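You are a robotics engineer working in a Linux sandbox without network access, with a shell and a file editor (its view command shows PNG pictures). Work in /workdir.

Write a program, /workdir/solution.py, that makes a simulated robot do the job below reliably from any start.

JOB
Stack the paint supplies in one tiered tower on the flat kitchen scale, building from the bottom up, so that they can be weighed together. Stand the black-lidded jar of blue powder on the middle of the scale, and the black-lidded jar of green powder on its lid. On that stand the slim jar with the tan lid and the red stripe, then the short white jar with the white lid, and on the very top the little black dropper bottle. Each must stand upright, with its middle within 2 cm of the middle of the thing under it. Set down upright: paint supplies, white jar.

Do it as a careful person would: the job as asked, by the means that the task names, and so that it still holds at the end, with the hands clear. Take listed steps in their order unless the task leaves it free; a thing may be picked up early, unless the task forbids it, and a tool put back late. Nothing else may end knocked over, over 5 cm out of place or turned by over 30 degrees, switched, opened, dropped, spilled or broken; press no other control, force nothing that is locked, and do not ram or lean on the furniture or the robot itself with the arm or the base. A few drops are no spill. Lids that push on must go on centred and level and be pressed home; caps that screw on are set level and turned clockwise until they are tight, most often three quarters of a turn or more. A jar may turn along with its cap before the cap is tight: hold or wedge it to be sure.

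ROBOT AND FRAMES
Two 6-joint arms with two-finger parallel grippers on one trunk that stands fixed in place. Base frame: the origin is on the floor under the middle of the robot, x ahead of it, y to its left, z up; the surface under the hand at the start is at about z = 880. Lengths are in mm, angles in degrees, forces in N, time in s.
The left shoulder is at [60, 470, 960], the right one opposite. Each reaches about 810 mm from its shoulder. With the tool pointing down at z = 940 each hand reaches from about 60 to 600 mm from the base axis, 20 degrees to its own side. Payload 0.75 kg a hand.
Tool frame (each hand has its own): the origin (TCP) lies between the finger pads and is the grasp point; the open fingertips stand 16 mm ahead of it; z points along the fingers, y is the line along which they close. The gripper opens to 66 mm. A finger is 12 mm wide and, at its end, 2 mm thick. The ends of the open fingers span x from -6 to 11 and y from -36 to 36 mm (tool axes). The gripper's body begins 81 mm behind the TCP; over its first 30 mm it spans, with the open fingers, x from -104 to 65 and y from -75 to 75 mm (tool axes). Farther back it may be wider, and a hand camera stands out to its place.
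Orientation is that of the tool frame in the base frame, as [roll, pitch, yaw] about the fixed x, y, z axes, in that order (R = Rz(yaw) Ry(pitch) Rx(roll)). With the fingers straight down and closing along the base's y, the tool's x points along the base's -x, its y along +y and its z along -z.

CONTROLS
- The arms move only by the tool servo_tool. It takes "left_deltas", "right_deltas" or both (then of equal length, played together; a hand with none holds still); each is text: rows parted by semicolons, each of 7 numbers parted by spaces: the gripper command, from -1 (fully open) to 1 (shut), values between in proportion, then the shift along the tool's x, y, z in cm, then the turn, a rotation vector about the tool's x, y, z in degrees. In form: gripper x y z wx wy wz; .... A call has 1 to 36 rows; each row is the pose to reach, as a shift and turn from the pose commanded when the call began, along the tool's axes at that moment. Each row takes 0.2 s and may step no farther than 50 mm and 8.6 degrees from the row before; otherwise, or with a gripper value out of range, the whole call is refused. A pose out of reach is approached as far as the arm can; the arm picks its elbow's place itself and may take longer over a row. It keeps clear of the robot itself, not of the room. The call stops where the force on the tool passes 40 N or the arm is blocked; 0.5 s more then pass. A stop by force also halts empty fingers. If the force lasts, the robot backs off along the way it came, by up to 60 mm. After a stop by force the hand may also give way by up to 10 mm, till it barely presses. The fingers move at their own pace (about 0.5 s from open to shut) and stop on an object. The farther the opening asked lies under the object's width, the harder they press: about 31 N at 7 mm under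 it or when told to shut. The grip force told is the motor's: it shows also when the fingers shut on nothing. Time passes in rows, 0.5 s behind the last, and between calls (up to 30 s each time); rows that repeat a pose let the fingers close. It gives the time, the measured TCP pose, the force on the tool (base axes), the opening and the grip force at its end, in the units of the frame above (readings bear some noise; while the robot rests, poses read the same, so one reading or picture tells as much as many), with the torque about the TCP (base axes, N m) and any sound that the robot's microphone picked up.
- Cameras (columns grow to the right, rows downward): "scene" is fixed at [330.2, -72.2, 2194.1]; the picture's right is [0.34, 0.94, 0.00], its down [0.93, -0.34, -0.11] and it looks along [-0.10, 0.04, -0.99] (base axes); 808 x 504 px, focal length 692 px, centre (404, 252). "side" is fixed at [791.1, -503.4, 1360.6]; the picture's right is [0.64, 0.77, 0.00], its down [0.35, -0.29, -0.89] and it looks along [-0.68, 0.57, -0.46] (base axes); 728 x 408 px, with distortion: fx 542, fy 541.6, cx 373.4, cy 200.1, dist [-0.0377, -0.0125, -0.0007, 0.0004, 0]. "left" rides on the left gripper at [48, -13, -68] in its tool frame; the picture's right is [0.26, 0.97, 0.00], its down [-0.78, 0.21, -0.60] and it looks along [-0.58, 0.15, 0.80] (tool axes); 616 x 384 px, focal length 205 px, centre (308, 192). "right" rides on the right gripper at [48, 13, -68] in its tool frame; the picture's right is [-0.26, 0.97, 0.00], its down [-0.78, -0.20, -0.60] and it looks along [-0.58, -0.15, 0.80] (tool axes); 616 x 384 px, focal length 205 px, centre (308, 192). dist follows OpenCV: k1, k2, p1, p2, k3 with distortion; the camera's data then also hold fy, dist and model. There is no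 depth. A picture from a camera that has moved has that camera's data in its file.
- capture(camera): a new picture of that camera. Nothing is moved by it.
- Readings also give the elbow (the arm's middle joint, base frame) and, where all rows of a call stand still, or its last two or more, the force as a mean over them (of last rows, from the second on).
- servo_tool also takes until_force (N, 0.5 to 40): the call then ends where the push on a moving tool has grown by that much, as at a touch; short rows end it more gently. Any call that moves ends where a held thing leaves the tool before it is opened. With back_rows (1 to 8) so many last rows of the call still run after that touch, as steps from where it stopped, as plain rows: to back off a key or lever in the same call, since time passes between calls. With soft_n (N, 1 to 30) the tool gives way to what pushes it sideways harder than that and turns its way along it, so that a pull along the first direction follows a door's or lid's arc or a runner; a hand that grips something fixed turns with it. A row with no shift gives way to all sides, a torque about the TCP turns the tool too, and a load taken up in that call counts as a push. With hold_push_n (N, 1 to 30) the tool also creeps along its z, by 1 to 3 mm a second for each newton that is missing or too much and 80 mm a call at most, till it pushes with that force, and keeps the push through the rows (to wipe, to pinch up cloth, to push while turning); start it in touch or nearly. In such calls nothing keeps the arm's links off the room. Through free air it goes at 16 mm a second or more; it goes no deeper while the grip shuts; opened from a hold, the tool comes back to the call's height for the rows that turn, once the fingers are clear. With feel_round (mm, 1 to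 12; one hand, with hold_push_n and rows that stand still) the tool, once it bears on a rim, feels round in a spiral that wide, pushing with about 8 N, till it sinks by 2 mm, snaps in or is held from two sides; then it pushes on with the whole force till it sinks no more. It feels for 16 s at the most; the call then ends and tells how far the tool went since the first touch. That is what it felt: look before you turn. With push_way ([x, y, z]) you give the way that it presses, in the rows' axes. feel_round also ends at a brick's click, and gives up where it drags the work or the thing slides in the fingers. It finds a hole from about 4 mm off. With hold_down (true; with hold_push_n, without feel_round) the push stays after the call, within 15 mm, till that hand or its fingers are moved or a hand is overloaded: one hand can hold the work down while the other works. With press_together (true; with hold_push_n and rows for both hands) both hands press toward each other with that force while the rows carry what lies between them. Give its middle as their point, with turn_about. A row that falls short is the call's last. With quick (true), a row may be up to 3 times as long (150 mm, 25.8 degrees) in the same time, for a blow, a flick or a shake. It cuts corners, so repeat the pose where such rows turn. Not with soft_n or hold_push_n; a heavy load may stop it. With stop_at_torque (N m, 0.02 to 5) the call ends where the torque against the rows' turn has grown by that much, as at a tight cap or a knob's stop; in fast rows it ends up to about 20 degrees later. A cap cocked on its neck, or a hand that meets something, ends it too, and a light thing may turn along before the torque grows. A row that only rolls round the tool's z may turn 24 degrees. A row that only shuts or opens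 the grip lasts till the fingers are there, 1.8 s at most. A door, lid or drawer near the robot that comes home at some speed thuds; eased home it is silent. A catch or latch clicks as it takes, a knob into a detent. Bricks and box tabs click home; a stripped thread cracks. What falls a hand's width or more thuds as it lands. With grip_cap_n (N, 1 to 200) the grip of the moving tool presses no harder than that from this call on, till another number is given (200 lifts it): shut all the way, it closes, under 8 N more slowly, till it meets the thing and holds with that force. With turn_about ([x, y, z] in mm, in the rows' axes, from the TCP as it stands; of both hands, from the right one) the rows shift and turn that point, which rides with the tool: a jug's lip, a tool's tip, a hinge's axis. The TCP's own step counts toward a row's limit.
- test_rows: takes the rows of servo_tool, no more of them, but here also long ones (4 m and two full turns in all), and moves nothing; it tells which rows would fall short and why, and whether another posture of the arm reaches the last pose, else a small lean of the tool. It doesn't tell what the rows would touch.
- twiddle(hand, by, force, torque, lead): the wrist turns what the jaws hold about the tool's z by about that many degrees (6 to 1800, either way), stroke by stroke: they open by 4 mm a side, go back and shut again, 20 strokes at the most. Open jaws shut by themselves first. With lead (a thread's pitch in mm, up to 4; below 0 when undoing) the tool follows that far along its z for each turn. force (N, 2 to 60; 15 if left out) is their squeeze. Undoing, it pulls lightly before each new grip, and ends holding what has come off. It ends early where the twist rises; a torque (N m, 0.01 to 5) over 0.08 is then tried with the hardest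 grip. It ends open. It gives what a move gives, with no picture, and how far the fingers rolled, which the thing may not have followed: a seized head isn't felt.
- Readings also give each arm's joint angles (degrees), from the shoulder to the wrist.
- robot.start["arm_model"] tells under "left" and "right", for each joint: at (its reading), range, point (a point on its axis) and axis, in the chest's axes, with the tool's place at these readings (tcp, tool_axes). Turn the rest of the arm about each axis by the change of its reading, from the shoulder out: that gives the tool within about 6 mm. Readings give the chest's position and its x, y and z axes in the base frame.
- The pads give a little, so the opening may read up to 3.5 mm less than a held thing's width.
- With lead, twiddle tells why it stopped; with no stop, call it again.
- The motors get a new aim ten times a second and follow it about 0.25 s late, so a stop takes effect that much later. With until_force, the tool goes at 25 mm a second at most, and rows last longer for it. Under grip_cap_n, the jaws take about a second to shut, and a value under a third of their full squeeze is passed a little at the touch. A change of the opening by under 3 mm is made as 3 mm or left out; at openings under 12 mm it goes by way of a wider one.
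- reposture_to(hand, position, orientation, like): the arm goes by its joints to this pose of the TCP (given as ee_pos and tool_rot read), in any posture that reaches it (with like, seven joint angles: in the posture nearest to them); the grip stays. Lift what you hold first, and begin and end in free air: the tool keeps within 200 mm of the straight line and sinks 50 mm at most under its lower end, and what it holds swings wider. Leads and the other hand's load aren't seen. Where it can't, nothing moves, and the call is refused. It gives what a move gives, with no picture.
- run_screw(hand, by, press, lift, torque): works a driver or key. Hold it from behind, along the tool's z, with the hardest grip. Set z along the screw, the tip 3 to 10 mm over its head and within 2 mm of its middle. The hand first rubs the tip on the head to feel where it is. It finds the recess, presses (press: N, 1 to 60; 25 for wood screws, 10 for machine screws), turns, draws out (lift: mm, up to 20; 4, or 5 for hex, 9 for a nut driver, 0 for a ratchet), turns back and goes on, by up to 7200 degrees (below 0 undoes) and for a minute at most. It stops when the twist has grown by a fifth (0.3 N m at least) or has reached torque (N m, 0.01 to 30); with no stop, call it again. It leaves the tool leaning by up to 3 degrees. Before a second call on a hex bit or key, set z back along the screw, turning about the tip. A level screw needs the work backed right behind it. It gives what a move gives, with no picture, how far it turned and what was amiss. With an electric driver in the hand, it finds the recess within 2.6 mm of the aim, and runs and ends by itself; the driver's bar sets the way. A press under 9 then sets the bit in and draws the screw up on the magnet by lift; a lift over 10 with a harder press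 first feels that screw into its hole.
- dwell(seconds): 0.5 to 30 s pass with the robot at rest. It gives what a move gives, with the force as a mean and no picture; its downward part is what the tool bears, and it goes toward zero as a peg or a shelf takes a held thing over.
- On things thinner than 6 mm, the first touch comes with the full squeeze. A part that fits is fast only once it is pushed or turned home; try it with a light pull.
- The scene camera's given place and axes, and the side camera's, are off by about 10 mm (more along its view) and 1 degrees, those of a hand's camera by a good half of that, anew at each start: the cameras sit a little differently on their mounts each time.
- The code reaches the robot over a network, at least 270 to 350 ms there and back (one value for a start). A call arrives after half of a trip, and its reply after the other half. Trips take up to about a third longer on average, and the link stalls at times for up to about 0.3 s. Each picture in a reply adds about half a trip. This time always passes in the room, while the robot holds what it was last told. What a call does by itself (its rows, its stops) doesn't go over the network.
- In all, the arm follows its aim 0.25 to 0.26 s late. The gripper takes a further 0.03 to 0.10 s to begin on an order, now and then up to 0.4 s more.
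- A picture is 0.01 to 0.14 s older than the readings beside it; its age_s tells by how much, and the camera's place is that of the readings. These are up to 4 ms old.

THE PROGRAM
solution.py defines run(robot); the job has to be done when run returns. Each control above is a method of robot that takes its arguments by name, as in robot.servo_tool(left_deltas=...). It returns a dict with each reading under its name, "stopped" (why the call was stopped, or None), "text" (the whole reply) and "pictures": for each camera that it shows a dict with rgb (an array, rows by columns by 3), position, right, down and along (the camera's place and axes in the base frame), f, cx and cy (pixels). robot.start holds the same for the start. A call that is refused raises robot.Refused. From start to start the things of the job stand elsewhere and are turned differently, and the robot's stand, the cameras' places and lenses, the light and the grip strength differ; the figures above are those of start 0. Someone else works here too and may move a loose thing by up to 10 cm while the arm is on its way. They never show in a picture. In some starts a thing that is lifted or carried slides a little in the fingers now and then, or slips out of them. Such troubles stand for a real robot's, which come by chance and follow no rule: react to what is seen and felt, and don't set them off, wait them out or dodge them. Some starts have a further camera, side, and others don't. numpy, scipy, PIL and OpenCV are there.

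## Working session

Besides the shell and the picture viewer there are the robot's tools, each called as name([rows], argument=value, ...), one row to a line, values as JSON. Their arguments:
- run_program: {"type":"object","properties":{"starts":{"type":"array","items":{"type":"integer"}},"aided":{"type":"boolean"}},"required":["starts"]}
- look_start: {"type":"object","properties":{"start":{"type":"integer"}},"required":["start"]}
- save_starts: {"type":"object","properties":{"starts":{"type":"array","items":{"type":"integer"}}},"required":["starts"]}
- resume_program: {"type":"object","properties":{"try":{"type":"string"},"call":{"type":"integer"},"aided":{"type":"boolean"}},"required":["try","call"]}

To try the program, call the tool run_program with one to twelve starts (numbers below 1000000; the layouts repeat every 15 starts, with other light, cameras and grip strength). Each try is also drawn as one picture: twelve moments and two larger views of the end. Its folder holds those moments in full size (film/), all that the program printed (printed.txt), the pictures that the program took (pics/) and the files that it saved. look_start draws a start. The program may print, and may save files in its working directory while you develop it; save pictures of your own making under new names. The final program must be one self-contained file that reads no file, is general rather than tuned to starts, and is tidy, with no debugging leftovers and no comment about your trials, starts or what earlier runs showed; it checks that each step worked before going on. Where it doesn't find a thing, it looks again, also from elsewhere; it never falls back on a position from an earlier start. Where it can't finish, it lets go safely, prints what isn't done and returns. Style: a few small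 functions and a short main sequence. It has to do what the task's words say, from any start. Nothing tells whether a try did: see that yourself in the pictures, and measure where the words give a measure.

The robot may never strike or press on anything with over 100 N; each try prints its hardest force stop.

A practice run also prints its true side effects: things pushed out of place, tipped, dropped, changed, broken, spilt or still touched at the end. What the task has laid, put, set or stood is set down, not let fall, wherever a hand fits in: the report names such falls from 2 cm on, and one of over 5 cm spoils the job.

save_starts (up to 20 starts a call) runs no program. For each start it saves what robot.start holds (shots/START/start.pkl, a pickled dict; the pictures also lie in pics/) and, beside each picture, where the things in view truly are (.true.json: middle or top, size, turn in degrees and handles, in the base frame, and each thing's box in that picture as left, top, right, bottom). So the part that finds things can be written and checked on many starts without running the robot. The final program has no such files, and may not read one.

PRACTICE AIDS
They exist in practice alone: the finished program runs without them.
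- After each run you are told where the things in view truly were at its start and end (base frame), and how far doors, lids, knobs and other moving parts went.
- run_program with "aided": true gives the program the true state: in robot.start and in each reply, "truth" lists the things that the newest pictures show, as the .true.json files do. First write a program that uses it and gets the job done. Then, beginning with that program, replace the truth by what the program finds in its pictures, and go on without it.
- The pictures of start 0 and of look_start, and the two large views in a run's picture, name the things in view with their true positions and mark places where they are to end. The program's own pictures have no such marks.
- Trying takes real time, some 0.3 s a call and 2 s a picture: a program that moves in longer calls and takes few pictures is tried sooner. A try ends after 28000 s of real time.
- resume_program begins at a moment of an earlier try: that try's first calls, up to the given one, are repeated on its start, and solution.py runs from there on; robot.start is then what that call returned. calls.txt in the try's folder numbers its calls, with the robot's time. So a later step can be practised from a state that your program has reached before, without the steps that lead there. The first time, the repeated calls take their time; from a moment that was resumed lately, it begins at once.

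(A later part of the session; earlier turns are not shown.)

View /workdir/dev/z.png

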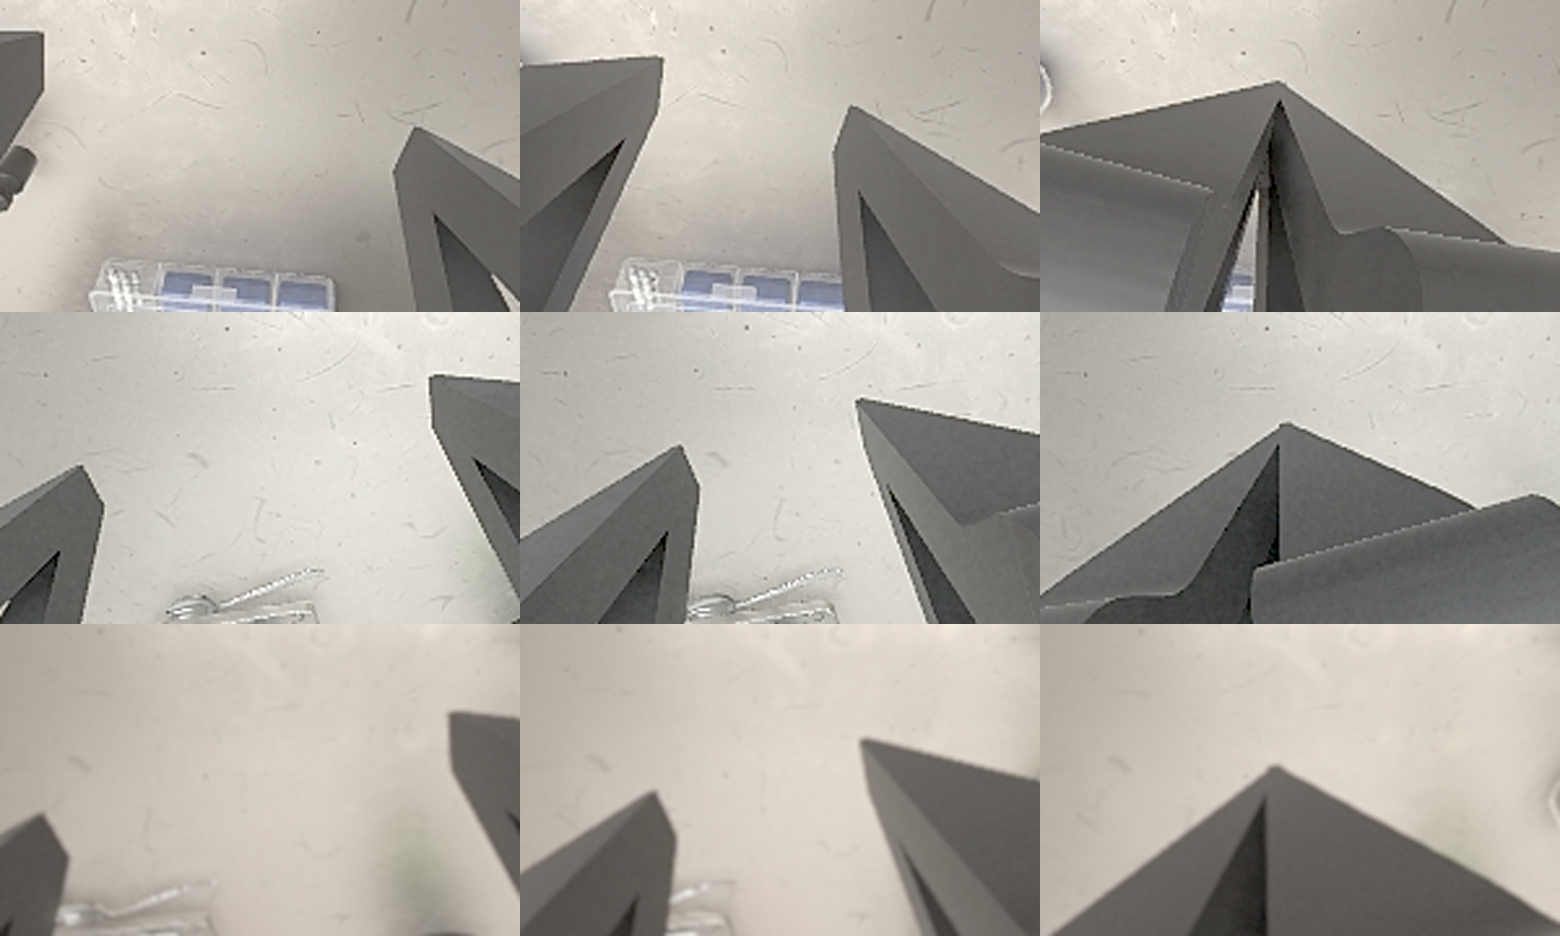

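```bash
cd /workdir; cat > dev/fingerfit.py <<'E'
import pickle, cv2, numpy as np
from scipy.spatial.transform import Rotation as Ro
from scipy.optimize import least_squares
from scipy.ndimage import map_coordinates
np.set_printoptions(precision=2,suppress=True,linewidth=200)
def camR(p): return Ro.from_matrix(np.column_stack([p['right'],p['down'],p['along']])).as_matrix()
D=[]
for s in (0,5):
    for r in pickle.load(open(f'runs/003_start{s}/log.pkl','rb')):
        for h in('left','right'):
            if r['tag']=='grip' and h in r['pictures'] and r[h+'_opening']>40: D.append((s,h,r))
for s in range(20):
    r=pickle.load(open(f'shots/{s}/start.pkl','rb'))
    for h in('left','right'): D.append((s,h,r))
keys=sorted({(s,h) for s,h,r in D})
Rm={}
for h in('left','right'):
    Rm[h]=Ro.from_matrix([Ro.from_euler('xyz',r[h+'_tool_rot'],degrees=True).as_matrix().T@camR(r['pictures'][h]) for s,hh,r in D if hh==h]).mean().as_matrix()
    print(h,Rm[h].T.round(4).tolist())
P0={'left':np.array([47.7,-12.8,-68.1]),'right':np.array([47.7,12.8,-68.1])}
def outline(m,op):
    segs=[]
    for s in(-1,1):
        V=np.array([[m[0],m[1],-15],[m[2],m[3],16],[m[2],m[8],16],[m[4],m[8],16],[m[5],m[6],-25]]); V[:,1]=s*(V[:,1]+op/2)
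        for a,b,n in((0,1,14),(2,3,5),(3,4,14)):
            for t in np.linspace(.15,.85,n) if n==5 else np.linspace(.06,.94,n): segs.append((V[a]+(V[b]-V[a])*t,(V[b]-V[a])*s))
    return np.array([a for a,b in segs]),np.array([b for a,b in segs])
def proj(P,h,c):
    X=(P-P0[h]-c[:3])@(Ro.from_rotvec(c[3:],degrees=True).as_matrix()@Rm[h]); return X[:,:2]/X[:,2:]*205+[307.5,191.5]
def pn(m,op,h,c):
    P,T=outline(m,op); u=proj(P,h,c); t=proj(P+T*.01,h,c)-u; t/=np.linalg.norm(t,axis=1)[:,None]; return u,np.c_[-t[:,1],t[:,0]]
G=[cv2.GaussianBlur(r['pictures'][h]['rgb'].astype(np.float32).mean(2),(0,0),.8) for s,h,r in D]
m=np.array([12,15,6,1,-5,-14,0,0,0.])
C={k:np.zeros(6) for k in keys}
def samp(g,u): return map_coordinates(g,[u[...,1],u[...,0]],order=1,mode='nearest')
def coarse(m):
    for k in keys:
        i=[i for i,d in enumerate(D) if d[:2]==k][-1]; h=k[1]; g=np.log(G[i]+20); best=(-1e9,)
        sh=np.stack(np.meshgrid(np.arange(-45,46,1.5),np.arange(-45,46,1.5)),-1).reshape(-1,1,2)
        for dz in np.arange(-20,21,3):
            c=np.r_[Rm[h][:,2]*dz,0,0,0]; u,n=pn(m,D[i][2][h+'_opening'],h,c)
            near=np.r_[6:27,39:60]; u=u[near];n=n[near]
            sc=np.clip(samp(g,u+sh+2.5*n)-samp(g,u+sh-2.5*n),-1,.7).sum(1); j=sc.argmax()
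            if sc[j]>best[0]: best=(sc[j],c[:3]-Rm[h][:,:2]@sh[j,0]*(92-dz)/205)
        C[k]=np.r_[best[1],0,0,0]
u,n=pn(m,66,'left',np.zeros(6)); print(u[[0,13,16,32]],n[[0,13,16,32]])
for rnd in range(3):
  coarse(m)
  for rg in (10,6,4,3,2):
    obs=[]
    for (s,h,r),g in zip(D,G):
        u,n=pn(m,r[h+'_opening'],h,C[s,h]); o=np.arange(-rg,rg+.01,.1)
        q=u[:,None]+o[:,None]*n[:,None]; e=samp(g,q+n[:,None]*.7)-samp(g,q-n[:,None]*.7); j=e.argmax(1)
        obs.append((u+o[j,None]*n,n,(e.max(1)>12)*1.))
    def res(x):
        out=[]
        for (s,h,r),(q,n,w) in zip(D,obs):
            c=x[9+6*keys.index((s,h)):][:6]; P,_=outline(x[:9],r[h+'_opening']); out.append(((proj(P,h,c)-q)*n).sum(1)*w)
        return np.r_[np.concatenate(out),(x[9:].reshape(-1,6)/[50,50,50,3,3,3]).ravel(),x[7]]
    sp=np.zeros((len(D)*66+6*len(keys)+1,9+6*len(keys)),bool); sp[:,:9]=1
    for i,(s,h,r) in enumerate(D): sp[66*i:66*i+66,9+6*keys.index((s,h)):][:,:6]=1
    sp[len(D)*66:-1,9:]=np.eye(6*len(keys))
    x=least_squares(res,np.r_[m,np.ravel([C[k] for k in keys])],loss='soft_l1',f_scale=.3,jac_sparsity=sp,max_nfev=12,x_scale='jac').x
    m=x[:9]; C={k:x[9+6*i:][:6] for i,k in enumerate(keys)}
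  print(m,np.median(abs(res(x)[:66*len(D)])))
A=np.array([C[k] for k in keys]); print('mean',A.mean(0),'sd',A.std(0),'max',abs(A).max(0)); print({k:C[k] for k in keys if k[0] in(0,5)})
ims=[]
for i in list(range(0,12,2))+list(range(14,50,4)):
    s,h,r=D[i]; im=cv2.resize(r['pictures'][h]['rgb'][90:260,170:450,::-1].copy(),None,fx=1.7,fy=1.7)
    for p in pn(m,r[h+'_opening'],h,C[s,h])[0]: cv2.circle(im,tuple(int(v) for v in (p+.5-[170,90])*1.7),1,(0,0,255),-1)
    ims.append(im)
cv2.imwrite('dev/z.png',np.vstack([np.hstack(ims[i:i+3]) for i in range(0,9,3)]))
E
time python3 dev/fingerfit.py
```

```text
left [[0.2559, 0.9667, -0.0003], [-0.7758, 0.2052, -0.5967], [-0.5767, 0.153, 0.8025]]
right [[-0.2559, 0.9667, -0.0002], [-0.7758, -0.2055, -0.5966], [-0.5768, -0.1526, 0.8025]]
[[161.56 150.71]
 [231.84 140.48]
 [236.72 151.88]
 [202.55 239.57]] [[-0.14 -0.99]
 [-0.14 -0.99]
 [ 1.    0.06]
 [ 0.92  0.4 ]]
[ 12.91  15.4    6.54   2.13  -3.37 -17.88   4.2    0.     0.22] 0.10460635639290897
[ 12.87  15.4    6.51   2.08  -3.41 -17.93   4.19   0.     0.23] 0.10381872876494348
[ 12.79  15.42   6.41   2.16  -3.49 -17.99   4.19   0.     0.23] 0.10425240769289719
mean [-1.03  0.37 -0.97  0.02 -0.05 -0.07] sd [3.61 3.58 5.32 0.34 0.35 0.35] max [ 7.87  7.66 11.53  0.99  0.95  0.66]
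{(0, 'left'): array([-2.07, -5.03,  2.5 ,  0.34,  0.27, -0.38]), (0, 'right'): array([-4.31,  1.05,  8.4 , -0.99, -0.01, -0.15]), (5, 'left'): array([-4.79,  7.66, -5.44, -0.46, -0.59, -0.03]), (5, 'right'): array([-1.07,  2.68, -6.44,  0.4 , -0.76,  0.45])}
real	0m51.562s
user	0m51.194s
sys	0m0.496s
```

View /workdir/dev/z.png

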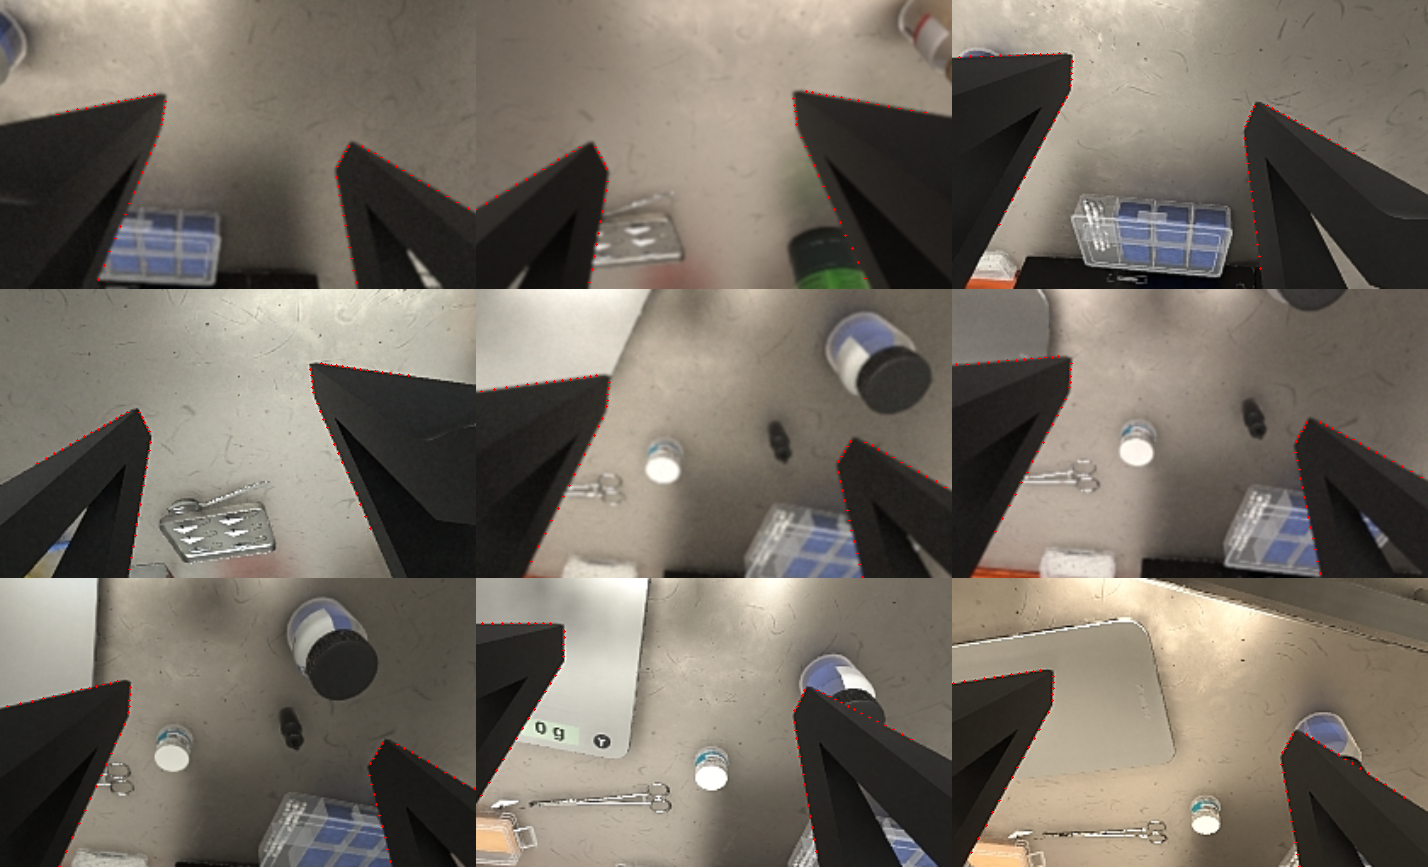

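```bash
cd /workdir; cat > dev/explore3.py <<'E'
import numpy as np, pickle, time, os
from scipy.spatial.transform import Rotation as Ro
np.set_printoptions(precision=1,suppress=True,linewidth=200)
SH={'left':np.array([60,470,960.]),'right':np.array([60,-470,960.])}
def frame(az,al):
    az,al=np.radians([az,al])
    z=np.array([np.cos(az)*np.cos(al),np.sin(az)*np.cos(al),-np.sin(al)])
    y=np.array([-np.sin(az),np.cos(az),0])
    return np.column_stack([np.cross(y,z),y,z])
def radial(h,p): return np.degrees(np.arctan2(p[1]-SH[h][1],p[0]-SH[h][0]))
def pose(r,h): return np.array(r[h+'_ee_pos']),Ro.from_euler('xyz',r[h+'_tool_rot'],degrees=True).as_matrix()
def run(robot):
    log=[dict(robot.start,tag='start')]; st={'r':robot.start}
    def go(h,p,al,daz=0):
        p=np.array(p,float); R=frame(radial(h,p)+daz,al)
        like=list(st['r'][h+'_joint angles']); like[4]=0; like[6]=0
        try: st['r']=robot.reposture_to(hand=h,position=list(p),orientation=list(Ro.from_matrix(R).as_euler('xyz',degrees=True)),like=like)
        except robot.Refused as e: print('refused',p,al,e); return False
        return True
    def move(h,p,R,g,k=2,**kw):
      for _ in range(k):
        q,Q=pose(st['r'],h)
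        d=Q.T@(p-q); w=Ro.from_matrix(Q.T@R).as_rotvec(degrees=True)
        n=int(max(1,np.ceil(np.linalg.norm(d)/12),np.ceil(np.linalg.norm(w)/5)))
        st['r']=robot.servo_tool(**{h+'_deltas':';'.join('%g '%g+' '.join('%.3f'%v for v in np.r_[d/10,w]*k/n) for k in range(1,n+1))},**kw)
        if st['r']['stopped']: print('STOP',st['r']['stopped']); break
    def grip(h,g): st['r']=robot.servo_tool(**{h+'_deltas':';'.join(['%g 0 0 0 0 0 0'%g]*3)})
    def snap(cam,tag):
        r=robot.capture(camera=cam); log.append(dict(st['r'],pictures=r['pictures'],truth=r['truth'],tag=tag)); return r['truth']
    def find(tr,name,near): return min((t for t in tr if t['name']==name),key=lambda t:np.linalg.norm(np.array(t['centre'][:2])-near[:2]))
    go('left',(330,0,1150),90,-radial('left',(330,0))); go('right',(330,-170,1250),20,90-radial('right',(330,-170))); snap('right','gripper')
    go('left',(330,0,1150),90,-90-radial('left',(330,0))); snap('right','gripper')
    go('right',(200,-500,1150),60); go('left',(200,450,1150),60)
    tr=snap('scene','park')
    for h,name,near,hz,al in (('left','powder paint jar',(300,300),84,45),('left','powder paint jar',(300,300),52,45),('right','pigment jar',(300,-200),60,35),('left','scent dropper',(400,300),44,30),('left','glitter jar',(400,200),30,50)):
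        t=find(tr,name,np.array(near)); p=np.r_[t['centre'][:2],880+hz]; R=frame(radial(h,p),al)
        go(h,p-R[:,2]*70+[0,0,90],al); snap(h,'above '+name)
        move(h,p-R[:,2]*70,R,-1); snap(h,'far '+name)
        move(h,p-R[:,2]*35,R,-1); snap(h,'near '+name)
        move(h,p,R,-1); snap(h,'at '+name)
        grip(h,1); t=find(snap(h,'grip '+name),name,p); r=st['r']; print(name,'tcp',r[h+'_ee_pos'],r[h+'_opening'],r[h+'_grasp_force'],t['centre'],t['tilt'],r[h+'_joint angles'])
        q=pose(r,h)[0]
        move(h,q+[0,0,60],R,1); t=find(snap(h,'lift '+name),name,p); r=st['r']; print('   lift',r[h+'_ee_pos'],r[h+'_opening'],t['centre'],t['tilt'],r[h+'_wrist_force'])
        move(h,q+[0,0,12],R,1); print('   low',st['r'][h+'_ee_pos'],st['r'][h+'_wrist_force'])
        move(h,q+[0,0,-10],R,1,1,until_force=4); t=find(snap(h,'down '+name),name,p); r=st['r']; print('   down',r[h+'_ee_pos'],r[h+'_opening'],t['centre'],t['tilt'],r[h+'_wrist_force'])
        grip(h,-1); move(h,p-R[:,2]*70,R,-1,1); tr=snap('scene','after'); t=find(tr,name,p); print('   after',t['centre'],t['tilt'])
        move(h,p-R[:,2]*70+[0,0,90],R,-1,1)
    pickle.dump(log,open('log.pkl','wb'))
E
cp dev/explore3.py solution.py
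```

```text
(no output)
```

run_program(starts=[3], aided=true)

```text
start 3: the program ran to its end; ended at 163 s after 126 calls; force stops 3, the hardest at 40 N; side effects: powder jar tipped; picture: runs/004_start3/film.png
truly, at the start (base frame, mm): powder paint jar middle [306.0, 321.0, 923.0], turned 59.0 degrees; kitchen scale middle [380.0, 50.0, 889.0], turned -90.0 degrees; powder paint jar middle [379.0, -96.0, 923.0], turned -94.0 degrees; lid middle [306.0, 321.0, 962.0], turned 59.0 degrees; pigment jar middle [259.0, -109.0, 921.0], turned -100.0 degrees; lid middle [379.0, -96.0, 962.0], turned -94.0 degrees; glitter jar middle [460.0, 220.0, 897.0], turned -90.0 degrees; lid middle [259.0, -109.0, 962.0], turned -100.0 degrees; scent dropper middle [400.0, 330.0, 902.0], turned -90.0 degrees; lid middle [460.0, 220.0, 913.0], turned -90.0 degrees; dropper cap middle [400.0, 330.0, 928.0], turned -90.0 degrees; teaspoon middle [485.0, -470.0, 887.0], turned -82.0 degrees; kitchen scale tare button middle [294.0, -5.0, 899.0], slid to -0.0 (shut 0.0, open 2.0); jig middle [532.0, -450.0, 887.0], turned -85.0 degrees; jig middle [539.0, -517.0, 887.0], turned -81.0 degrees; jig middle [563.0, -448.0, 887.0], turned -89.0 degrees
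truly, at the end (base frame, mm): powder paint jar middle [250.0, 345.0, 908.0], turned 48.0 degrees; kitchen scale middle [380.0, 50.0, 889.0], turned -90.0 degrees; powder paint jar middle [379.0, -96.0, 923.0], turned -94.0 degrees; lid middle [221.0, 371.0, 908.0], turned 48.0 degrees; pigment jar middle [253.0, -106.0, 921.0], turned -97.0 degrees; lid middle [379.0, -96.0, 962.0], turned -94.0 degrees; glitter jar middle [458.0, 215.0, 897.0], turned -93.0 degrees; lid middle [253.0, -106.0, 962.0], turned -97.0 degrees; scent dropper middle [400.0, 330.0, 902.0], turned -90.0 degrees; lid middle [458.0, 215.0, 913.0], turned -93.0 degrees; dropper cap middle [400.0, 330.0, 928.0], turned -90.0 degrees; bead string middle [535.0, 385.0, 896.0], turned -89.0 degrees; bead string middle [535.0, 381.0, 888.0], turned -89.0 degrees; kitchen scale tare button middle [294.0, -5.0, 899.0], slid to -0.0 (shut 0.0, open 2.0); bead string middle [536.0, 394.0, 896.0], turned -89.0 degrees; locking forceps middle [544.0, 92.0, 886.0], turned -76.0 degrees
truly, parts that move: kitchen scale tare button slides from 0 (shut) to 2 (open) mm: -0 at the start, -0 to -0 on the way, -0 at the end; gas valve knob turns from 0 (shut) to 180 (open) degrees: 90 at the start, 90 to 90 on the way, 90 at the end; forceps ring handle turns from 0 (shut) to 24 (open) degrees: 0 at the start, 0 to 0 on the way, 0 at the end
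20.0, 923.0] 0 [30.9, -29.5, 0.0, 155.8, 2.0, 9.2, -1.9]
   lift [304.1, 322.6, 990.8] 54.7 [305.0, 321.0, 985.0] 1 [2.5, -4.4, -10.1]
   low [306.0, 321.7, 943.8] [-1.3, 1.0, 6.5]
STOP stopped in row 2 (left hand): the force on the tool changed by as much as was asked; the commanded pose now lies on the row's line, as far along as the tool got
   down [305.6, 321.4, 930.2] 54.7 [306.0, 319.0, 923.0] 1 [4.0, -1.0, -7.0]
   after [305.0, 319.0, 923.0] 0
pigment jar tcp [258.8, -106.5, 939.5] 37.1 33.6 [253.0, -105.0, 923.0] 3 [61.1, -4.5, 0.0, 138.8, -3.0, -9.2, 2.6]
   lift [258.3, -106.5, 998.7] 37.1 [252.0, -105.0, 982.0] 3 [1.4, -1.1, -12.4]
   low [257.6, -105.6, 950.1] [2.6, 2.1, 7.7]
STOP stopped in row 2 (right hand): the force on the tool changed by as much as was asked; the commanded pose now lies on the row's line, as far along as the tool got
   down [258.1, -105.1, 938.8] 37.1 [252.0, -105.0, 922.0] 2 [0.7, -0.8, -5.2]
   after [253.0, -106.0, 921.0] 0
STOP stopped in row 2 (left hand): the force on the tool passed its limit at 40 N (the readings are from after the stop); the commanded pose is now the measured one
STOP stopped in row 4 (left hand): the force on the tool passed its limit at 40 N (the readings are from after the stop); the commanded pose is now the measured one
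STOP stopped in row 6 (left hand): the force on the tool passed its limit at 40 N (the readings are from after the stop); the commanded pose is now the measured one
scent dropper tcp [396.8, 333.3, 984.9] 0.0 25.6 [400.0, 330.0, 902.0] 0 [22.3, -18.8, 0.0, 152.5, 0.8, -22.9, 5.8]
   lift [395.6, 332.8, 1045.3] 0.0 [400.0, 330.0, 902.0] 0 [5.3, -2.0, -7.0]
   low [397.7, 333.8, 995.8] [-1.0, -0.4, 7.8]
STOP stopped in row 2 (left hand): the force on the tool changed by as much as was asked; the commanded pose now lies on the row's line, as far along as the tool got
   down [397.5, 334.0, 978.3] 0.0 [400.0, 330.0, 902.0] 0 [2.7, 0.1, -3.5]
   after [400.0, 330.0, 902.0] 0
glitter jar tcp [461.5, 218.6, 911.1] 31.4 33.2 [457.0, 216.0, 897.0] 0 [31.8, 9.3, 0.0, 118.2, 2.6, 12.5, -2.7]
   lift [461.7, 218.4, 971.7] 31.4 [458.0, 217.0, 958.0] 0 [3.5, -2.3, -7.8]
   low [461.0, 216.3, 922.5] [0.7, -1.1, 7.0]
STOP stopped in row 2 (left hand): the force on the tool changed by as much as was asked; the commanded pose now lies on the row's line, as far along as the tool got
   down [461.8, 216.7, 910.8] 31.4 [458.0, 215.0, 897.0] 0 [0.2, -0.4, -2.0]
   after [458.0, 215.0, 897.0] 0
```

```bash
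cd /workdir; head -8 runs/004_start3/printed.txt | cut -c1-200; python3 - <<'E'
import pickle, cv2, numpy as np
log=pickle.load(open('runs/004_start3/log.pkl','rb'))
print([(i,r['tag']) for i,r in enumerate(log)])
ims=[]
for i in (1,2,5,7,9,14,18,21,23,25,30,37,39,41):
    r=log[i]; p=list(r['pictures'].values())[0]; im=p['rgb'][:,90:530,::-1]
    im=(255*(im/255.)**0.7).astype(np.uint8).copy(); cv2.putText(im,f"{i} {r['tag']}",(4,378),0,.5,(0,255,255)); ims.append(im)
ims=ims[:12]
cv2.imwrite('dev/z.png',np.vstack([np.hstack(ims[i:i+4]) for i in range(0,12,4)]))
E
```

```text
refused [ 330.    0. 1150.] 90 it found no way there; nothing moved
refused [ 330.    0. 1150.] 90 it found no way there; nothing moved
powder paint jar tcp [306.1, 320.2, 964.1] 44.5 33.3 [305.0, 320.0, 923.0] 1 [30.6, -34.4, 0.0, 151.2, 3.4, 18.3, -3.5]
   lift [306.4, 319.6, 1023.8] 44.5 [307.0, 321.0, 984.0] 2 [5.6, -1.4, -9.3]
   low [306.4, 319.7, 976.8] [-1.9, -1.3, 6.6]
STOP stopped in row 2 (left hand): the force on the tool changed by as much as was asked; the commanded pose now lies on the row's line, as far along as the tool got
   down [306.8, 321.2, 964.1] 44.5 [306.0, 321.0, 923.0] 1 [0.5, 1.8, -4.5]
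   after [305.0, 322.0, 923.0] 0
[(0, 'start'), (1, 'gripper'), (2, 'gripper'), (3, 'park'), (4, 'above powder paint jar'), (5, 'far powder paint jar'), (6, 'near powder paint jar'), (7, 'at powder paint jar'), (8, 'grip powder paint jar'), (9, 'lift powder paint jar'), (10, 'down powder paint jar'), (11, 'after'), (12, 'above powder paint jar'), (13, 'far powder paint jar'), (14, 'near powder paint jar'), (15, 'at powder paint jar'), (16, 'grip powder paint jar'), (17, 'lift powder paint jar'), (18, 'down powder paint jar'), (19, 'after'), (20, 'above pigment jar'), (21, 'far pigment jar'), (22, 'near pigment jar'), (23, 'at pigment jar'), (24, 'grip pigment jar'), (25, 'lift pigment jar'), (26, 'down pigment jar'), (27, 'after'), (28, 'above scent dropper'), (29, 'far scent dropper'), (30, 'near scent dropper'), (31, 'at scent dropper'), (32, 'grip scent dropper'), (33, 'lift scent dropper'), (34, 'down scent dropper'), (35, 'after'), (36, 'above glitter jar'), (37, 'far glitter jar'), (38, 'near glitter jar'), (39, 'at glitter jar'), (40, 'grip glitter jar'), (41, 'lift glitter jar'), (42, 'down glitter jar'), (43, 'after')]
```

View /workdir/dev/z.png

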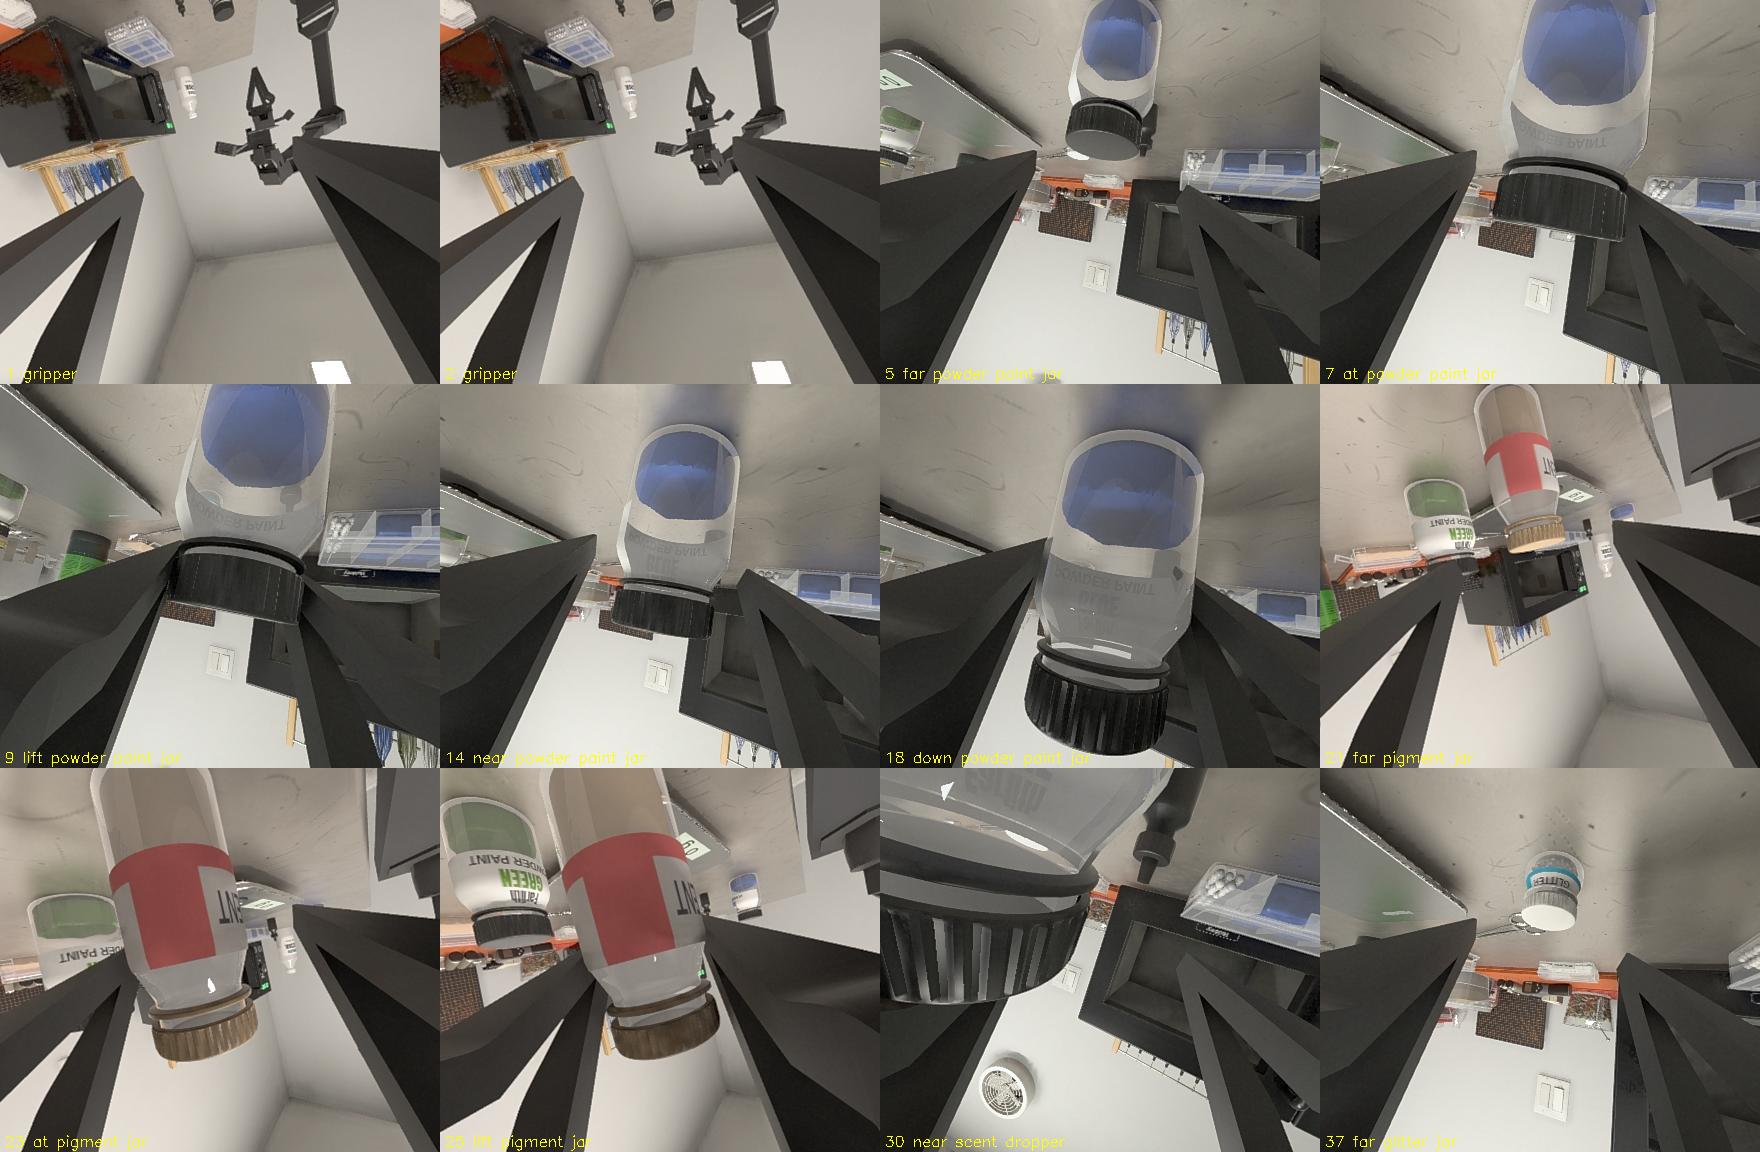

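```bash
cd /workdir; python3 - <<'E'
import pickle, numpy as np
from scipy.spatial.transform import Rotation as Ro
np.set_printoptions(precision=2,suppress=True,linewidth=200)
for f in ('003_start0','003_start5','004_start3'):
  log=pickle.load(open(f'runs/{f}/log.pkl','rb')); start=log[0]
  for h in('left','right'):
    m=start['arm_model'][h]; E=[]
    for r in log[1:]:
        if h not in r['pictures']: continue
        R=np.eye(3); t=np.zeros(3); q=r[h+'_joint angles']
        for j in (0,1,3,4,5,6):
            a=np.array(m['axis'][j]); a/=np.linalg.norm(a); p=np.array(m['point'][j])
            Q=Ro.from_rotvec(a*(q[j]-m['at'][j]),degrees=True).as_matrix(); t=R@(p-Q@p)+t; R=R@Q
        tcp=R@m['tcp']+t+[0,0,960]; Q=Ro.from_euler('xyz',r[h+'_tool_rot'],degrees=True).as_matrix()
        c=r['pictures'][h]; Rc=np.column_stack([c['right'],c['down'],c['along']])
        Rt=R@np.array(m['tool_axes']).T
        E.append(np.r_[Q.T@(tcp-r[h+'_ee_pos']),Ro.from_matrix(Q.T@Rt).as_rotvec(degrees=True),Q.T@(c['position']-r[h+'_ee_pos']),Ro.from_matrix(Q.T@Rc).as_rotvec(degrees=True)])
    print(f,h,np.mean(E,0),'\n      sd',np.std(E,0))
E
python3 - <<'E'
s=open('/workdir/dev/explore3.py').read()
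i=s.index("    go('left',(330,0,1150),90")
s=s[:i]+'''    go('right',(200,-500,1150),60); go('left',(200,450,1150),60)
    tr=snap('scene','park')
    go('left',(300,130,1110),85,-radial('left',(300,130))); go('right',(300,-70,1190),36,75-radial('right',(300,-70))); snap('right','gripper')
    go('left',(300,130,1110),85,-90-radial('left',(300,130))); snap('right','gripper')
    go('left',(300,130,1110),85,-20-radial('left',(300,130))); snap('right','gripper')
    go('right',(200,-500,1150),60); go('left',(200,450,1150),60)
    for h,name,near,hz,al,dz in (('left','scent dropper',(400,300),30,40,0),('left','glitter jar',(400,200),28,45,-25),('right','powder paint jar',(400,-300),70,50,25),('right','pigment jar',(300,-200),60,45,0)):
        t=find(tr,name,np.array(near)); p=np.r_[t['centre'][:2],880+hz]; R=frame(radial(h,p)+dz,al)
        q=p-R[:,2]*90+[0,0,90]
        go(h,q,al,radial(h,p)+dz-radial(h,q)); snap(h,'above '+name)
        for d in (90,60,35,20):
            move(h,p-R[:,2]*d,R,-1); snap(h,'%d '%d+name)
        move(h,p-R[:,2]*70,R,-1,1)
        move(h,q,R,-1,1)
    pickle.dump(log,open('log.pkl','wb'))
'''
open('/workdir/dev/explore4.py','w').write(s)
E
cp dev/explore4.py solution.py
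```

```text
003_start0 left [  0.03   0.04   0.04   0.01   0.01   0.    47.74 -12.18 -68.09 -31.11 -23.93  72.44] 
      sd [0.16 0.2  0.26 0.04 0.06 0.05 0.48 0.44 0.47 0.08 0.09 0.08]
003_start0 right [ -0.01  -0.05   0.04  -0.01   0.     0.02  46.8   12.86 -67.69 -25.69 -33.29 100.83] 
      sd [0.21 0.2  0.21 0.05 0.05 0.04 0.48 0.43 0.48 0.13 0.13 0.06]
003_start5 left [ -0.04  -0.05   0.05   0.01  -0.02  -0.    49.53 -12.82 -66.92 -31.13 -23.94  72.41] 
      sd [0.25 0.22 0.2  0.04 0.06 0.05 0.56 0.4  0.41 0.11 0.09 0.1 ]
003_start5 right [ -0.07  -0.     0.06  -0.01  -0.    -0.    47.05  13.15 -67.69 -25.72 -33.34 100.79] 
      sd [0.22 0.25 0.21 0.03 0.05 0.04 0.56 0.41 0.46 0.08 0.1  0.04]
004_start3 left [ -0.1   -0.01   0.04  -0.01   0.01  -0.01  46.78 -12.32 -67.53 -31.19 -23.91  72.37] 
      sd [0.32 0.19 0.15 0.03 0.06 0.04 0.4  0.2  0.34 0.07 0.08 0.06]
004_start3 right [  0.01  -0.08   0.07   0.02   0.01   0.02  47.4   11.78 -67.87 -25.73 -33.32 100.82] 
      sd [0.28 0.22 0.12 0.03 0.04 0.04 0.22 0.2  0.33 0.08 0.08 0.1 ]
```

run_program(starts=[14], aided=true)

```text
start 14: the program ran to its end; ended at 97 s after 76 calls; force stops 0; side effects: none; picture: runs/005_start14/film.png
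truly, at the start (base frame, mm): powder paint jar middle [242.0, 108.0, 923.0], turned -144.0 degrees; kitchen scale middle [403.0, -61.0, 889.0], turned 178.0 degrees; powder paint jar middle [416.0, -238.0, 923.0], turned 53.0 degrees; lid middle [242.0, 108.0, 962.0], turned -145.0 degrees; pigment jar middle [262.0, -183.0, 921.0], turned 45.0 degrees; lid middle [416.0, -238.0, 962.0], turned 53.0 degrees; glitter jar middle [460.0, 120.0, 897.0], turned -90.0 degrees; lid middle [262.0, -183.0, 962.0], turned 46.0 degrees; scent dropper middle [400.0, 230.0, 902.0], turned -90.0 degrees; lid middle [460.0, 120.0, 913.0], turned -90.0 degrees; kitchen scale tare button middle [351.0, 27.0, 899.0], slid to -0.0 (shut 0.0, open 2.0); dropper cap middle [400.0, 230.0, 928.0], turned -90.0 degrees; gas valve knob middle [611.0, -282.0, 1076.0], turned to 90.0 degrees (shut 0.0, open 180.0); igniter button middle [612.0, -319.0, 1096.0], slid to -0.0 (shut 0.0, open 5.0); gas torch middle [619.0, -312.0, 1109.0], turned -75.0 degrees; jig middle [582.0, -114.0, 889.0], turned -76.0 degrees
truly, at the end (base frame, mm): powder paint jar middle [242.0, 108.0, 923.0], turned -144.0 degrees; kitchen scale middle [403.0, -61.0, 889.0], turned 178.0 degrees; powder paint jar middle [416.0, -238.0, 923.0], turned 53.0 degrees; lid middle [242.0, 108.0, 962.0], turned -145.0 degrees; pigment jar middle [262.0, -183.0, 921.0], turned 45.0 degrees; lid middle [416.0, -238.0, 962.0], turned 53.0 degrees; glitter jar middle [460.0, 120.0, 897.0], turned -90.0 degrees; lid middle [262.0, -183.0, 962.0], turned 46.0 degrees; scent dropper middle [400.0, 230.0, 902.0], turned -90.0 degrees; lid middle [460.0, 120.0, 913.0], turned -90.0 degrees; dropper cap middle [400.0, 230.0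, 928.0], turned -90.0 degrees; bead string middle [535.0, 285.0, 896.0], turned -89.0 degrees; bead string middle [535.0, 281.0, 888.0], turned -89.0 degrees; bead string middle [536.0, 294.0, 896.0], turned -89.0 degrees; bead string middle [537.0, 290.0, 888.0], turned -89.0 degrees; bead string middle [537.0, 299.0, 888.0], turned -89.0 degrees
truly, parts that move: kitchen scale tare button slides from 0 (shut) to 2 (open) mm: -0 at the start, -0 to -0 on the way, -0 at the end; gas valve knob turns from 0 (shut) to 180 (open) degrees: 90 at the start, 90 to 90 on the way, 90 at the end; igniter button slides from 0 (shut) to 5 (open) mm: -0 at the start, -0 to -0 on the way, -0 at the end; forceps ring handle turns from 0 (shut) to 24 (open) degrees: 0 at the start, 0 to 0 on the way, 0 at the end; bead box lid turns from 0 (shut) to 110 (open) degrees: -0 at the start, -0 to -0 on the way, -0 at the end
```

```bash
cd /workdir; python3 - <<'E'
import pickle, cv2, numpy as np
from scipy.spatial.transform import Rotation as Ro
log=pickle.load(open('runs/005_start14/log.pkl','rb'))
print([(i,r['tag']) for i,r in enumerate(log)])
ims=[]
for i in (2,3):
    r=log[i]; p=r['pictures']['right']; im=(255*(p['rgb'][...,::-1]/255.)**0.6).astype(np.uint8); im=cv2.resize(im,None,fx=2,fy=2,interpolation=cv2.INTER_CUBIC)
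    Q=Ro.from_euler('xyz',r['left_tool_rot'],degrees=True).as_matrix(); Rc=np.column_stack([p['right'],p['down'],p['along']])
    def pr(P): X=(Q@P+r['left_ee_pos']-p['position'])@Rc; return tuple(int(v) for v in (X[:2]/X[2]*205+[308,192])*2)
    for a in range(-100,101,50):
        for z in (16,-31,-81,-131):
            P=np.array([a,0,z] if i==2 else [0,a,z],float); cv2.circle(im,pr(P),3,(0,0,255),-1)
    ims.append(im[:520,250:1050])
row2=[]
for i in (8,9,13,14):
    r=log[i]; p=list(r['pictures'].values())[0]; im=(255*(p['rgb'][50:200,200:400,::-1]/255.)**0.6).astype(np.uint8); row2.append(cv2.resize(im,None,fx=2,fy=2,interpolation=cv2.INTER_CUBIC))
cv2.imwrite('dev/z.png',np.vstack([np.hstack(ims),np.hstack(row2)]))
E
```

```text
[(0, 'start'), (1, 'park'), (2, 'gripper'), (3, 'gripper'), (4, 'gripper'), (5, 'above scent dropper'), (6, '90 scent dropper'), (7, '60 scent dropper'), (8, '35 scent dropper'), (9, '20 scent dropper'), (10, 'above glitter jar'), (11, '90 glitter jar'), (12, '60 glitter jar'), (13, '35 glitter jar'), (14, '20 glitter jar'), (15, 'above powder paint jar'), (16, '90 powder paint jar'), (17, '60 powder paint jar'), (18, '35 powder paint jar'), (19, '20 powder paint jar'), (20, 'above pigment jar'), (21, '90 pigment jar'), (22, '60 pigment jar'), (23, '35 pigment jar'), (24, '20 pigment jar')]
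```

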